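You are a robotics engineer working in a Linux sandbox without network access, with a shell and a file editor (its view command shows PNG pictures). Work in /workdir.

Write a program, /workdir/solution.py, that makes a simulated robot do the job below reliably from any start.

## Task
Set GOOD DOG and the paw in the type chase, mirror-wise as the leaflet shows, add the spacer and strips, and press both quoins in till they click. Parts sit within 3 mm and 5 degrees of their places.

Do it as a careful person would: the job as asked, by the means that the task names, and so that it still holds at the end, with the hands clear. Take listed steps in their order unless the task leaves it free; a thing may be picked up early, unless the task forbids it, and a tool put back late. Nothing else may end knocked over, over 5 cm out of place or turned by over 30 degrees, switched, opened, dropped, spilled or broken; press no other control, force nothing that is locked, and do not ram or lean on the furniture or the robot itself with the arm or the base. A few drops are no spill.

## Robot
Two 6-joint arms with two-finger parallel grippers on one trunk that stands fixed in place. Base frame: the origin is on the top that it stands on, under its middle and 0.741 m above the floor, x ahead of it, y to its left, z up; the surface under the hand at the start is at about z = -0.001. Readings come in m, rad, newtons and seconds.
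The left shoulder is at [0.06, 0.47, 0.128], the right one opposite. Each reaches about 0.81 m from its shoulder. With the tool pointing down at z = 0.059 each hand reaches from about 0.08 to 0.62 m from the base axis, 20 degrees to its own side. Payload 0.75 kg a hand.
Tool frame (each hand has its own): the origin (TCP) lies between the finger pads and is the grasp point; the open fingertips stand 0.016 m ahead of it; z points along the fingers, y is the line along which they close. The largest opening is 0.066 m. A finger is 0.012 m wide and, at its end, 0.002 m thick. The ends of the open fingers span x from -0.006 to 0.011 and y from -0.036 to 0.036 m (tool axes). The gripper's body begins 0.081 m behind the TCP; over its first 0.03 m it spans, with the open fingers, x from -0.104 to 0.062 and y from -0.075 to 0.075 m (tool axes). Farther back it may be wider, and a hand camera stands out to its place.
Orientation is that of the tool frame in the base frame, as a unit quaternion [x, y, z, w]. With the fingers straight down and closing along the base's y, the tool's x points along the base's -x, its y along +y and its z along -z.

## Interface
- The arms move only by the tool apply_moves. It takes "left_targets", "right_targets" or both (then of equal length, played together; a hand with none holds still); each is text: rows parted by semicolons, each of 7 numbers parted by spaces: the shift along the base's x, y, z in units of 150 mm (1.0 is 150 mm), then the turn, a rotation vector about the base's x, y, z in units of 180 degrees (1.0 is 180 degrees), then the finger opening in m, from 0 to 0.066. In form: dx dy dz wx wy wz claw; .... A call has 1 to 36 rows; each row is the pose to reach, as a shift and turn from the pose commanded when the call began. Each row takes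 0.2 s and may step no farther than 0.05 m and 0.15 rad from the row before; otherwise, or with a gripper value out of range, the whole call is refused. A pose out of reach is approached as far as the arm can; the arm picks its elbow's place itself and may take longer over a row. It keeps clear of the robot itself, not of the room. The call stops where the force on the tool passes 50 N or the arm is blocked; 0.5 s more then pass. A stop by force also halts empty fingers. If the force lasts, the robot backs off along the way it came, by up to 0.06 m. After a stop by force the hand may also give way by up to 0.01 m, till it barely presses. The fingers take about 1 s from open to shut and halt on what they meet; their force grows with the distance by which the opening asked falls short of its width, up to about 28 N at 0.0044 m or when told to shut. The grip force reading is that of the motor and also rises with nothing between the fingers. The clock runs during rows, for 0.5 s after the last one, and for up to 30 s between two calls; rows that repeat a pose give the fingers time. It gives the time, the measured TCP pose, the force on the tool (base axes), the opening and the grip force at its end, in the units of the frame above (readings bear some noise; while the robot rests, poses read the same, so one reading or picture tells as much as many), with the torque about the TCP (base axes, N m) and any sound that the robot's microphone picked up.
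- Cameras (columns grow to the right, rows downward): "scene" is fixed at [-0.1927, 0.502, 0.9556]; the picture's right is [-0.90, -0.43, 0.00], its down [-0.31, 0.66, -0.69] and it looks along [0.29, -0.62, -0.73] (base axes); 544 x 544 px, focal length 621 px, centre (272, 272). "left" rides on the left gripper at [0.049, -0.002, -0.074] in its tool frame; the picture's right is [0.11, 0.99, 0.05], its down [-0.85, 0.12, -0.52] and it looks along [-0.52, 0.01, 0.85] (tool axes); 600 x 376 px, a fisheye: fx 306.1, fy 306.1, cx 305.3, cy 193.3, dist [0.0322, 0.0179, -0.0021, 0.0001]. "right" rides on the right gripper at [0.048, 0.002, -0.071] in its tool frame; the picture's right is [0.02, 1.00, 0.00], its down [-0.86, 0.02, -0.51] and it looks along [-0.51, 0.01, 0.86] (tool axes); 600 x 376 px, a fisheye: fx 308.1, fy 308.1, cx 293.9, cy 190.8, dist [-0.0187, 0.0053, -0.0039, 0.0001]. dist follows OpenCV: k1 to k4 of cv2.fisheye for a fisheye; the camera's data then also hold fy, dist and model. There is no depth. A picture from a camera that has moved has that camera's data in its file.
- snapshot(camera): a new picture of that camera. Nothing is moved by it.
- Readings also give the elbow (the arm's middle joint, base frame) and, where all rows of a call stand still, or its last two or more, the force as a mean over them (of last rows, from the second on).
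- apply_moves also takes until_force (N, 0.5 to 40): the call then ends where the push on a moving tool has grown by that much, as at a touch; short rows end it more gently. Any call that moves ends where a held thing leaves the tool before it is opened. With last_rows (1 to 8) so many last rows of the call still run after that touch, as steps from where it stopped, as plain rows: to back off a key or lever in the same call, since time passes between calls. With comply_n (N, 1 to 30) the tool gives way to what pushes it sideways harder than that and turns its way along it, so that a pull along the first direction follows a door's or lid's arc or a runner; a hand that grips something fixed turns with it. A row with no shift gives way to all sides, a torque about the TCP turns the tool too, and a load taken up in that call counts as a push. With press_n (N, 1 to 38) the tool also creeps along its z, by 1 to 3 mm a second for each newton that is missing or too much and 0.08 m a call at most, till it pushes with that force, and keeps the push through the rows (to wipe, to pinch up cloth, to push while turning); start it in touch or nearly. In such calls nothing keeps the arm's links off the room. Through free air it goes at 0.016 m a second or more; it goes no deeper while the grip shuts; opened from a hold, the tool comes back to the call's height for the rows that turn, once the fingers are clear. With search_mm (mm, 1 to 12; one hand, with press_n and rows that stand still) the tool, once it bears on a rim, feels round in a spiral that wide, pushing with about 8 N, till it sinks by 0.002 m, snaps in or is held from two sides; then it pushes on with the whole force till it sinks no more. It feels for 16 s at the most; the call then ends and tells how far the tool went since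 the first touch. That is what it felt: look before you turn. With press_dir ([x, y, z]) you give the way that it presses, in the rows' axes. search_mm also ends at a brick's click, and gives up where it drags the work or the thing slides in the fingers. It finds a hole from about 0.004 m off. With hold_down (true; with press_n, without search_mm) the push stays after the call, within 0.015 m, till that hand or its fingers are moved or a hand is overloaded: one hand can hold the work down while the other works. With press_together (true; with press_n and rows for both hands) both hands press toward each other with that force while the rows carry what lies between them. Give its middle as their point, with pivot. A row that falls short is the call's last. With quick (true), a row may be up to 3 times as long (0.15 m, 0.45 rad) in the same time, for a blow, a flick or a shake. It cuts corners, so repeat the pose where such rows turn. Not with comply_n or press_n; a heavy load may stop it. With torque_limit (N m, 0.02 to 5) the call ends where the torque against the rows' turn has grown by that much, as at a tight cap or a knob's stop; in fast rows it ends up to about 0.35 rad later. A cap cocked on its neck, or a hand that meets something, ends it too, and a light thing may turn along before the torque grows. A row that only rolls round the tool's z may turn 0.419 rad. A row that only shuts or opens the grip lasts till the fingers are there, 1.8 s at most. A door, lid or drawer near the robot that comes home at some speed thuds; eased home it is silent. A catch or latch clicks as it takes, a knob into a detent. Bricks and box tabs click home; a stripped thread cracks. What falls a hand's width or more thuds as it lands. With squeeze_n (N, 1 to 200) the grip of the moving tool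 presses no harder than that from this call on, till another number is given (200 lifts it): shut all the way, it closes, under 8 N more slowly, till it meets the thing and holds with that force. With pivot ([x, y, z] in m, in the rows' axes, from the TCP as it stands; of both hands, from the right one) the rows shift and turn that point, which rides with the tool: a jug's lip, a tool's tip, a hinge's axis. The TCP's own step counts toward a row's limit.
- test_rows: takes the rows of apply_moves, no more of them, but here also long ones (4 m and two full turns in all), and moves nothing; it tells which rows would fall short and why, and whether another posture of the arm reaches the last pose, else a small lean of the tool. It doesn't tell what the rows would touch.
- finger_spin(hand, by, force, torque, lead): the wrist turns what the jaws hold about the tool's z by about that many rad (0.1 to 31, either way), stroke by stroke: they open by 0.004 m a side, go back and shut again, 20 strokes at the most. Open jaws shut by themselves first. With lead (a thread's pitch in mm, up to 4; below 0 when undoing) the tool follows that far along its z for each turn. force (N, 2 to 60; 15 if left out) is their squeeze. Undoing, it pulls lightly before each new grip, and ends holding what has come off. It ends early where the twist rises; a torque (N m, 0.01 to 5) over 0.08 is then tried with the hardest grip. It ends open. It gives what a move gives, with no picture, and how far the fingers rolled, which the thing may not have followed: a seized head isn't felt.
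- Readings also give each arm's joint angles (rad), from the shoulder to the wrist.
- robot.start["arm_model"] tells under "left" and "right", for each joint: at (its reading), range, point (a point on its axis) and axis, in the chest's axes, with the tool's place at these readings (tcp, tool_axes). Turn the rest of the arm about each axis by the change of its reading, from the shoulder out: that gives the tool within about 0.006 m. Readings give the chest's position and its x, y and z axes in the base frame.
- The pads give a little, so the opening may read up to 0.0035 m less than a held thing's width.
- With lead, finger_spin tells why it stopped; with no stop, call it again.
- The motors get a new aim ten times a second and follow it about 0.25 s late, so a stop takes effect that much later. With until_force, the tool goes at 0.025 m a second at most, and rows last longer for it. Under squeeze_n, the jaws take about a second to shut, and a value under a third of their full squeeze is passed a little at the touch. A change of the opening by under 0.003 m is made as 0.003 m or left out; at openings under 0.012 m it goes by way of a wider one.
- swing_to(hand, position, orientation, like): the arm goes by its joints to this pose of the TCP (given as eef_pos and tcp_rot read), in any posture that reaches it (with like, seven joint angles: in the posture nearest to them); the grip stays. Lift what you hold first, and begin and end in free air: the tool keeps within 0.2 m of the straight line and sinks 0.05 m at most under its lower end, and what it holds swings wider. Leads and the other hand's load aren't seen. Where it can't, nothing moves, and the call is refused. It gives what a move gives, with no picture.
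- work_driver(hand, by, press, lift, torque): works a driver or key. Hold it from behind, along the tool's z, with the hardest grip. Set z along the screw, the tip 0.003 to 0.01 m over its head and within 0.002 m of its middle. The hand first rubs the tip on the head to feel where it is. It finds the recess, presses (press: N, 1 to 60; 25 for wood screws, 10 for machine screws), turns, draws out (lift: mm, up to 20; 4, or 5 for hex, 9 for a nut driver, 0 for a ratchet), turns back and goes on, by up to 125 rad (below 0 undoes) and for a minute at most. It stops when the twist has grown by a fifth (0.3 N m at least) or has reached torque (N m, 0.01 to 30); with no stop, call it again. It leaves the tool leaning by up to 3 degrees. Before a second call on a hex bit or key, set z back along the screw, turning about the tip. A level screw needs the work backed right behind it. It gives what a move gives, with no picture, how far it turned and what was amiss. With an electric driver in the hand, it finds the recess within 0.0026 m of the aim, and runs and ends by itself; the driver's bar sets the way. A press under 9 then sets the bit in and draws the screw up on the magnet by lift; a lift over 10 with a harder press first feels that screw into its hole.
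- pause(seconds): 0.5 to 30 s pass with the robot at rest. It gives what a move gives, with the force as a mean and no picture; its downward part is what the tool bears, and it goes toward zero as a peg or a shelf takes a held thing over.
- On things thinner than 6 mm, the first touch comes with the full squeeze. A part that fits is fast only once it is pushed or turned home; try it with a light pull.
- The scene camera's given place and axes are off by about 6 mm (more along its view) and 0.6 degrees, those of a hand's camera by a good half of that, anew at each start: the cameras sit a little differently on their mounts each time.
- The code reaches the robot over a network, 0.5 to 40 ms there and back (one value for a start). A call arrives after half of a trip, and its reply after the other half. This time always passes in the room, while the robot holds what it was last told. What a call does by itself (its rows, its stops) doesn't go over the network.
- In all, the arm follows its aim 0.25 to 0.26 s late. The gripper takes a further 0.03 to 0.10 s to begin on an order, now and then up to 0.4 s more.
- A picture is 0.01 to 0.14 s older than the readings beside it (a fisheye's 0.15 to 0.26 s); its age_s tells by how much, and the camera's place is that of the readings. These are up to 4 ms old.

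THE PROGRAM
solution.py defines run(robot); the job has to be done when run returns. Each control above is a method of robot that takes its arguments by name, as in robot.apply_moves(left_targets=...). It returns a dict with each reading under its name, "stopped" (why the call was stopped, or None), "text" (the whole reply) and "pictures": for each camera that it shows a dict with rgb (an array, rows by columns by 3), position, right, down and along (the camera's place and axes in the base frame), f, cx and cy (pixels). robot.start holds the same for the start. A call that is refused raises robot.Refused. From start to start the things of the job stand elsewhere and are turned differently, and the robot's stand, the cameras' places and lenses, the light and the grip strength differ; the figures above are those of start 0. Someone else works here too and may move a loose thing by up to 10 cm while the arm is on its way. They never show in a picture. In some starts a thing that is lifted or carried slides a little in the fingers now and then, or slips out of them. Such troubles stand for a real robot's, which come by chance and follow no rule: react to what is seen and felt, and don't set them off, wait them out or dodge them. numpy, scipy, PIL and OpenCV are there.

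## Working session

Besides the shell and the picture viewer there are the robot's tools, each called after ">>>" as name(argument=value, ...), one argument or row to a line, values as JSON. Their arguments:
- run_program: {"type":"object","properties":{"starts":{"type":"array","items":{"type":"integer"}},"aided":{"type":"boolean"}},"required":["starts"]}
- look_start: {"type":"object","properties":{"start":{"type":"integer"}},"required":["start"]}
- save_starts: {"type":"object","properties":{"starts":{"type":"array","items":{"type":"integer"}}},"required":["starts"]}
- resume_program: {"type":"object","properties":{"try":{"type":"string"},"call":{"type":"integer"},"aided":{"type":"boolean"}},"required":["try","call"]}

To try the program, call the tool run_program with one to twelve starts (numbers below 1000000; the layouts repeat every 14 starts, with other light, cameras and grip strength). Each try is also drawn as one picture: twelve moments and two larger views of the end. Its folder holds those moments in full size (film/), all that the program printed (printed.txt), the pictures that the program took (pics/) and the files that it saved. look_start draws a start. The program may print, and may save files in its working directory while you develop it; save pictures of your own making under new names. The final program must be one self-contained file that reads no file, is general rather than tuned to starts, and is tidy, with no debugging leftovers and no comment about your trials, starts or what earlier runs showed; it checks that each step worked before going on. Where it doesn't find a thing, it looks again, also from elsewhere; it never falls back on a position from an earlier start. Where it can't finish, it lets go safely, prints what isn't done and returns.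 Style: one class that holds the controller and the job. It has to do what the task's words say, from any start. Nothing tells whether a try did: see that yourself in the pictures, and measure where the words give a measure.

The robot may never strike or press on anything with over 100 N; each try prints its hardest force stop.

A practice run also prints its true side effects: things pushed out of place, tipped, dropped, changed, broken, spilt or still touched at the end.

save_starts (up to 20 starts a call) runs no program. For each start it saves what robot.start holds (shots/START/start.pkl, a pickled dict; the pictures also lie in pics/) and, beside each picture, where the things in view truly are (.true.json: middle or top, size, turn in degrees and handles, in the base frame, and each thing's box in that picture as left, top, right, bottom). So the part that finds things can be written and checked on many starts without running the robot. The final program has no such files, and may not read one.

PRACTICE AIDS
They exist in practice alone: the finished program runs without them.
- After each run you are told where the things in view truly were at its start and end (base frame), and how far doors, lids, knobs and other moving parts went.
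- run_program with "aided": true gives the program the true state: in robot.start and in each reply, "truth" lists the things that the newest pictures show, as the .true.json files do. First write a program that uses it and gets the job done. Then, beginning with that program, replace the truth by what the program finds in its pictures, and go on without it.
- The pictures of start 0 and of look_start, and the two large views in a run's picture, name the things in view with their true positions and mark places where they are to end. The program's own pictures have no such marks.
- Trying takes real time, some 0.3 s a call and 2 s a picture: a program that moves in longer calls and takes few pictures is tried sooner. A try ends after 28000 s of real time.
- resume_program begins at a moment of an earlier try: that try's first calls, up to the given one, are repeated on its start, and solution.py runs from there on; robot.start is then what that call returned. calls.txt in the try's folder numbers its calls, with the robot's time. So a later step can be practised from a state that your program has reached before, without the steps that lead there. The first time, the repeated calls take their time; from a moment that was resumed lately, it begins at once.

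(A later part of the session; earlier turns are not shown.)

```bash
cd /workdir/dev; cat src/g_find.py src/h_survey.py
```

```text
    # ------------------------------------------------------------------ finding parts

    def read_signs(self, view, plane, half):
        """Guesses (kind, pose) of blocks whose faces lie in a square of a plane, from the signs' looks."""
        image, seen = self.plan_view(view, plane, half + 16 * self.scale, self.scale)
        shade = np.log(image[..., 0] + 5)
        radius = np.hypot(*np.mgrid[-16:17, -16:17])
        ring, rim = np.float32((radius > 6) & (radius < 10.5)), np.float32((radius > 11.8) & (radius < 14))
        darker = cv2.filter2D(shade, -1, rim / rim.sum() - ring / ring.sum())
        darker *= cv2.erode(np.uint8(seen), np.uint8(radius < 12.5))
        peaks = (darker > 0.08) & (darker == cv2.dilate(darker, np.ones((13, 13))))
        guesses = []
        for row, column in np.argwhere(peaks[16:-16, 16:-16]):
            patches = np.lib.stride_tricks.sliding_window_view(shade[row:row + 33, column:column + 33], (25, 25))
            likeness = self.normalised(patches) @ np.vstack([self.shapes[kind].stamps for kind in TYPE]).T
            down, across, which, turn = np.unravel_index(likeness.argmax(), (9, 9, len(TYPE), 72))
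            if likeness.max() > 0.68:
                x, y = (np.array([column + across, row + down]) + 12 - len(shade) // 2) * self.scale
                depth = (SIZES["O"][2] + RELIEF) / 2 * self.scale
                guesses.append((TYPE[which], plane @ self.frame((x, y, -depth), Z * np.radians(5 * turn))))
        return guesses

    def spot_bars(self, view, plane, half):
        """Guesses (kind, pose) of plain parts in a square of a level plane, from patches of colour."""
        pitch = 1.25
        image, seen = self.plan_view(view, plane, half, pitch)
        logs = np.log((cv2.GaussianBlur(image, (0, 0), 0.7) + 4) / (self.white + 4))
        eye = self.eye(view)[:3, 3]
        finder = cv2.MSER_create(delta=3, min_area=150, max_area=3000, max_variation=0.5)
        finder.setPass2Only(True)
        inner = cv2.erode(np.uint8(seen), np.ones((5, 5), np.uint8), borderValue=0)
        guesses = []
        for tint, kinds in (((-1, 0, 1), ["spacer"]), ((-1, 1.6, -0.6), ["long quoin"]),
                            ((1.5, -1.2, -0.8), ["short strip", "long strip", "short quoin"])):
            strength = np.uint8(np.clip(70 + 60 * logs @ tint, 1, 255) * seen)
            for region in finder.detectRegions(strength)[0]:
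                if not inner[region[:, 1], region[:, 0]].all():
                    continue
                middle, sides, angle = cv2.minAreaRect(region)
                place = (np.array(middle) - len(image) // 2) * pitch
                pose = plane @ self.frame((*place, 0), Z * np.radians(angle + 90 * (sides[0] < sides[1])))
                slant = self.apply(np.linalg.inv(pose), eye)
                for kind in kinds:
                    outline = self.size(kind)[:2] + self.size(kind)[2] * abs(slant[:2] / slant[2])
                    misfit = np.max(abs(np.sort(sides)[::-1] * pitch + 1 - outline) / (5 + 0.1 * outline))
                    if misfit < 1:
                        guesses.append((misfit, kind, pose))
        kept = []
        for _, kind, pose in sorted(guesses, key=lambda guess: guess[0]):
            if all(kind != other or self.apart(pose, place) > 8 for other, place in kept):
                kept.append((kind, pose))
        return [(kind, self.slid(pose, eye, plane[2, 3] - 10 + self.size(kind)[2] / 2)) for kind, pose in kept]

    @staticmethod
    def apart(a, b):
        return np.linalg.norm(a[:2, 3] - b[:2, 3])

    def slid(self, pose, eye, height):
        """The pose moved along its line of sight to a height."""
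        ray = pose[:3, 3] - eye
        return self.frame(ray * (height - pose[2, 3]) / ray[2]) @ pose

    def colours(self, view, points):
        """The colours of those of the points that are in sight, with the chase's grey bed as white."""
        pixels = self.project(self.apply(np.linalg.inv(self.eye(view)), points))
        return np.float32(self.sample(view.image, pixels) / self.white)[self.in_sight(view, pixels)]

    @staticmethod
    def tinted(kind, colours):
        """Which pixels of a picture have the colour of this kind of part."""
        hue, saturation, _ = cv2.split(cv2.cvtColor(np.float32(colours), cv2.COLOR_RGB2HSV))
        (first, last), (least, most) = COLOURS[kind]
        return ((hue - first) % 360 < last - first) & (saturation > least) & (saturation <= most)

    def coloured_like(self, view, kind, pose):
        """Whether the picture shows the colour of this kind of part at this pose."""
        x, y = np.mgrid[-0.42:0.43:0.07, -0.3:0.31:0.15].reshape(2, -1)
        points = np.stack([x, y * (1.45 if kind in TYPE else 1), 0 * x + 0.5 * (pose[2, 2] > 0.7)], -1) * SIZES[kind]
        if kind in TYPE:
            near = [self.sign(kind, *(points + 1.5 * way).T[:2]) for way in (X, Y, -X, -Y)]
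            points = points[~np.any(near, axis=0)]
        colours = self.colours(view, self.apply(pose, points * self.scale))
        return len(colours) > 0 and self.tinted(kind, colours[None]).mean() > 0.6

    def measure(self, view, kind, guesses, spread, solids=(), reach=4):
        """Fits a part to the picture within some pixels of one of the guesses; gives None if it isn't there."""
        blurs = [blur for blur in (9, 6, 4, 3, 2, 1.3, 0.9) if blur <= reach]
        shape = self.shapes[kind] if guesses[..., 2, 2].max() > 0.5 else self.shapes[kind].body
        fits = [self.fit(view, shape, guess, spread, blurs[skip:], solids)
                for guess, skip in product(guesses.reshape(-1, 4, 4), range(0, len(blurs) - 1, 3))]
        found = max(fits, key=lambda each: each.support)
        if found.support < 0.5 or not self.coloured_like(view, kind, found.pose):
            return None
        found.kind = kind
        found.distance = np.linalg.norm((found.pose - self.eye(view))[:3, 3])
        return found

    def detect(self, view, spot, half):
        """The parts that stand on the table in a square round a spot."""
        guesses = self.read_signs(view, self.frame((*spot[:2], self.table + self.size("O")[2] + RELIEF / 2)), half)
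        guesses += self.spot_bars(view, self.frame((*spot[:2], self.table + 10)), half + 30)
        found = []
        for kind, guess in guesses:
            if self.on_table(kind, guess, 12):
                turns = self.frame(turn=np.outer(np.radians(np.arange(-30, 46, 15) if kind == "O" else 0), Z))
                found.append(self.measure(view, kind, guess @ turns, (6, 3, 0.01, 0.2),
                                          [(self.chase_shape, self.chase)], 2 if kind in TYPE else 4))
        found = [each for each in found
                 if each and each.merit > 0.62 and each.share > 0.6 and self.on_table(each.kind, each.pose, 5)]
        return [each for each in found if not any(
            other.merit * other.count > each.merit * each.count and self.overlap(each, other) for other in found)]

    def overlap(self, part, other):
        """Whether the middle of one of two parts lies on the other."""
        return any(self.room(a.pose[None, :3, 3], [(self.shapes[b.kind], b.pose)]) < 4
                   for a, b in ((part, other), (other, part)))

    def on_table(self, kind, pose, slack):
        """Whether a part lies within reach, outside the chase and before the leaflet."""
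        place = pose[:3, 3]
        outside = abs(self.apply(np.linalg.inv(self.chase), place)[:2]) / self.scale - (HALF_X + WALL, HALF_Y + WALL)
        before = (self.leaflet[:3, 3] - place) @ self.leaflet[:3, 0] > 5
        return before and outside.max() > SIZES[kind][1] / 2 - slack and np.linalg.norm(place - self.shoulder) < 800

    def room(self, points, solids):
        """How far sideways the nearest of the points (last axis but one) is from solids that reach up to it."""
        least = np.full(points.shape[:-1], 99.0)
        for shape, pose in solids:
            for box in shape.boxes * self.scale:
                corners = self.apply(pose, list(product(*box.T)))
                middle, sides, angle = cv2.minAreaRect(np.float32(corners[:, :2]))
                axes = self.frame(turn=Z * np.radians(angle))[:2, :2]
                beyond = abs((points[..., :2] - middle) @ axes) - np.divide(sides, 2)
                low = points[..., 2] < corners[:, 2].max() + 1
                least = np.where(low, np.minimum(least, np.maximum(beyond[..., 0], beyond[..., 1])), least)
        return least.min(-1)

    def forme(self, chase=np.eye(4), but=None):
        """The chase and what is set in it, as solids."""
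        parts = [(self.shapes[slot.kind], chase @ slot.seen) for slot in self.slots
                 if slot.seen is not None and slot is not but]
        return [(self.chase_shape, chase), *parts]

    def things(self, but=None):
        """All that is known to be on the table, as solids."""
        return self.forme(self.chase) + [(self.shapes[part.kind], part.pose) for part in self.loose if part is not but]

    def survey(self, views):
        """Learns from the views of the chase what is white, where the leaflet stands and what lies near."""
        bed = self.apply(self.chase, [(x, y, 0) for x, y in product((-30, 0, 30), (-15, 0, 15))])
        self.white = np.median(np.vstack([self.colours(view, bed) for view in views]), axis=0)
        plane = self.frame((self.chase[0, 3] + 240, self.chase[1, 3] - 30, self.table))
        images, seen = map(np.array, zip(*(self.plan_view(view, plane, 160, 2) for view in views)))
        logs = np.log((images + 4) / (self.white + 4))
        known = seen.any(0)
        tint = (np.ptp(logs, axis=-1) * seen).sum(0)[known] / seen.sum(0)[known]
        y, x = 2.0 * np.argwhere(known).T - 160
        paper = np.where(tint < 0.6 * np.median(tint[x < -135]), 1.0, -0.6)
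        lines = []
        for yaw in np.radians(np.arange(-20, 21)):
            ahead = x * np.cos(yaw) + y * np.sin(yaw)
            order = np.argsort(-ahead)
            gain = np.cumsum(paper[order])
            lines.append((gain.max(), yaw, ahead[order[gain.argmax()]]))
        _, yaw, ahead = max(lines)
        self.leaflet = plane @ self.frame(turn=Z * yaw) @ self.frame(ahead * X, LEAFLET_LEAN * Y)
        for view in views:
            self.observe(view, self.eye(view)[:3, 3], 200)

    def observe(self, view, spot, half):
        """Brings the list of loose parts up to date with what a view shows in a square round a spot."""
        found = self.detect(view, spot, half)
        for part in found:
            twins = [each for each in self.loose if self.overlap(each, part)]
            if all(each.pose[2, 2] > 0.99 and part.merit > each.merit + (part.distance - each.distance - 40) / 1000
                   for each in twins):
                self.forget(*twins)
                self.loose.append(part)
        return found

    def forget(self, *parts):
        self.loose = [each for each in self.loose if all(each is not part for part in parts)]

    def look_at(self, spot, distance, yaw=0.3, lean=0.0):
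        """Takes a picture of a spot, as near as may be along yaw and leaning so far from straight above."""
        outward = (spot - self.shoulder) * (1, 1, 0) / np.linalg.norm((spot - self.shoulder)[:2])
        ways = list(product(np.radians(np.arange(-180, 180, 20)), np.arange(-6, 7) / 10))
        poses = np.array([self.viewpoint(spot, distance, yaw + turn, lean + more * np.cross(Z, outward), 80)
                          for turn, more in ways])
        costs = np.abs(ways) @ (1, 5) + np.maximum(0, 10 - self.clearance(poses))
        self.opening = OPEN
        if costs.min() < 25:
            self.travel(poses[costs.argmin()])
        return self.look()

    def dismiss(self, part):
        self.forget(part)
        self.doubts.append(part)

    def doubt(self, part):
        """How often the hand has set out for a part like this here, in vain."""
        return sum(each.kind == part.kind and self.apart(each.pose, part.pose) < 12 for each in self.doubts)

    def search(self, wanted, near):
        """Looks over the table, from a spot outward and then once more from other sides, for kinds of parts."""
        stations = [(np.array((*near[:2], self.table)), 290, 0.3)]
        for distance, yaw, shift in ((290, 0.3, 0), (220, 1.6, 50)):
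            spots = [np.array((x, y + shift, self.table)) for x, y in SEARCH_SPOTS]
            while spots:
                spots.sort(key=lambda spot: np.linalg.norm(spot - stations[-1][0]) + np.linalg.norm(spot - near))
                stations.append((spots.pop(0), distance, yaw))
        for spot, distance, yaw in stations:
            kinds = [part.kind for part in self.loose if not self.doubt(part)]
            if all(kinds.count(kind) >= wanted.count(kind) for kind in wanted):
                break
            self.observe(self.look_at(spot, distance, yaw), spot, 200)

    # ------------------------------------------------------------------ finding a part that has fallen

    def spot_outlines(self, view, kind, spot):
        """Guesses at the pose of a part that lies on any face near a spot, from outlines filled with its colour."""
        eye = self.eye(view)[:3, 3]
        faces = self.frame(turn=np.pi / 2 * np.array([0 * X, X, Y][:3 if kind in TYPE else 2]))
        guesses = []
        for yaw in np.radians(np.arange(0, 180, 3)):
            plane = self.frame((*spot[:2], self.table + 25), Z * yaw)
            image, seen = self.plan_view(view, plane, 130)
            filled = np.float32(self.tinted(kind, image / self.white) & seen)
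            logs = np.log(cv2.GaussianBlur(image, (0, 0), 1) + 5)
            down, across = np.linalg.norm(np.gradient(logs, axis=(0, 1)), axis=-1)
            ends, sides = (np.clip(12 * (a - 1.5 * b), 0.02, 1) * seen for a, b in ((across, down), (down, across)))
            for face, lift in product(faces, (0, 12, 27)):
                size = abs(face[:3, :3]) @ self.size(kind)
                top = self.table + lift + size[2]
                a, b = np.int32(size[:2] / 2 * (eye[2] - plane[2, 3]) / (eye[2] - top) + 0.5)
                end, side = cv2.blur(ends, (5, 2 * b - 1)), cv2.blur(sides, (2 * a - 1, 3))
                score = np.minimum(cv2.blur(filled, (2 * a - 1, 2 * b - 1)), 0.8) ** 4
                score *= np.roll(end, a, 1) * np.roll(end, -a, 1) * np.roll(side, b, 0) * np.roll(side, -b, 0)
                for _ in range(3):
                    _, best, _, pixel = cv2.minMaxLoc(score)
                    cv2.circle(score, pixel, 12, 0, -1)
                    pose = self.slid(plane @ self.frame((*np.subtract(pixel, 130), 0)), eye, top)
                    guesses.append((best, self.raised(pose, -size[2] / 2) @ face))
        kept = []
        for _, pose in sorted(guesses, key=lambda guess: -guess[0]):
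            if len(kept) < 40 and sum(self.apart(pose, other) < 9 for other in kept) < 4:
                kept.append(pose)
        return kept

    def lift_of(self, kind, pose):
        return self.corners(kind, pose)[:, 2].min() - self.table

    def may_lie(self, kind, pose):
        """Whether a part may lie at this pose: where the job is, not inside a thing and not in the air."""
        core = self.apply(pose, (self.size(kind) / 2 - 4) * list(product(np.linspace(-1, 1, 5), (-1, 1), (-1, 1))))
        near = (self.leaflet[:3, 3] - pose[:3, 3]) @ self.leaflet[:3, 0] > 8 and pose[1, 3] < LEFT_END + 20
        lift, things = self.lift_of(kind, pose), self.things()
        borne = -7 < lift < 6 or 0 < lift < 38 and self.room(core - 40 * Z, things) < 5
        return near and borne and self.room(core + 2 * Z, things) > -1

    def sign_shown(self, view, kind, pose, solids):
        """How plainly a view shows a block's sign at this pose: up to 1, or down to -1 if that face is blank."""
        x, y = np.mgrid[-10:11, -12:13].reshape(2, -1)
        points = self.apply(pose, np.stack([x, y, 0 * x + SIZES[kind][2] / 2 + RELIEF], -1) * self.scale)
        eye = self.eye(view)[:3, 3]
        if kind not in TYPE or (eye - pose[:3, 3]) @ pose[:3, 2] < 0.25 * np.linalg.norm(eye - pose[:3, 3]):
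            return 0.0
        raised, shown = self.sign(kind, x, y), ~self.hidden(points, eye, solids)
        if min((raised & shown).sum(), (~raised & shown).sum()) < 40:
            return 0.0
        sign, ground = (self.colours(view, points[each & shown])[:, 0] for each in (raised, ~raised))
        return np.clip(7 * np.log(ground.mean() / sign.mean()) - 1, -1, 1) if len(sign) and len(ground) else 0.0

    def spot_bodies(self, view, kind, spot, solids):
        """The few likeliest poses of a part's body near a spot."""
        shape = self.shapes[kind]
        guesses = [(shape.body, pose) for pose in self.spot_outlines(view, kind, spot)]
        for lift in (22, 36, 50):
            signs = self.read_signs(view, self.frame((*spot[:2], self.table + lift * self.scale)), 110)
            guesses += [(shape, pose) for sign, pose in signs if sign == kind]
        tilts = self.frame(turn=0.4 * np.array([0 * X, X, -X, Y, -Y, Z, -Z]) * np.clip(40 / max(SIZES[kind]), X, 1))
        ways = [(np.eye(4), (8, 4, 0.01, 0.2))] + [(tilt, (8, 10, 0.25, 0.2)) for tilt in tilts]
        fits = [self.fit(view, each, pose @ tilt, spread, (4, 3, 2, 1.3, 0.9), solids)
                for (each, pose), (tilt, spread) in product(guesses, ways)]
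        fits.sort(key=lambda each: -each.merit - 0.2 * each.share - 0.04 * (abs(each.pose[2, :3]).max() > 0.999))
        bodies = []
        for found in fits:
            alike = [self.apart(found.pose, pose) < 4 and abs(found.pose[:3, :3].T @ pose[:3, :3]).max(0).min() > 0.99
                     for pose in bodies]
            if len(bodies) < 5 and found.merit > 0.4 and not any(alike) and self.may_lie(kind, found.pose):
                bodies.append(found.pose)
        return bodies

    def trace(self, kind, spot):
        """Finds a part that was let go over a spot, however it has come to lie; gives None if it isn't there."""
        spot = np.array((*spot[:2], self.table + 10))
        leans = np.array([(0.45, 0.1, 0), (-0.4, 0.4, 0), (-0.2, -0.4, 0), (0, 0, 0)])
        views = [self.look_at(spot, 200, 0.9, lean) for lean in leans]
        solids = [solid for solid in self.things() if self.apart(solid[1], self.frame(spot)) < 220]
        turns = [turn for turn in self.frame(turn=Rotation.create_group("O").as_rotvec())
                 if np.ptp(abs(turn[:3, :3]) @ SIZES[kind] - SIZES[kind]) < 18]
        best = Record(evidence=0.0, merit=0.0)
        for body, turn in product(self.spot_bodies(views[-1], kind, spot, solids), turns):
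            pose, fits = body @ turn, []
            for view in views[::-1] + views[1:]:
                fits.append(self.fit(view, self.shapes[kind], pose, (1.5, 1.5, 0.04, 0.05), (3, 1.7, 0.9), solids))
                pose, fits = fits[-1].pose, fits[-len(views):]
            merit = np.mean([each.merit for each in fits]) - 0.004 * max(0, self.lift_of(kind, pose) - 8)
            evidence = sum(each.count * (each.merit - 0.45) for each in fits) + pose[2, 2]
            evidence += 10 * sum(self.sign_shown(view, kind, pose, solids) for view in views)
            if evidence > best.evidence and self.may_lie(kind, pose) and self.coloured_like(views[-1], kind, pose):
                best = Record(kind=kind, pose=pose, merit=merit, distance=0, evidence=evidence)
        if best.merit < 0.55:
            return None
        self.loose.append(best)
        return best
```

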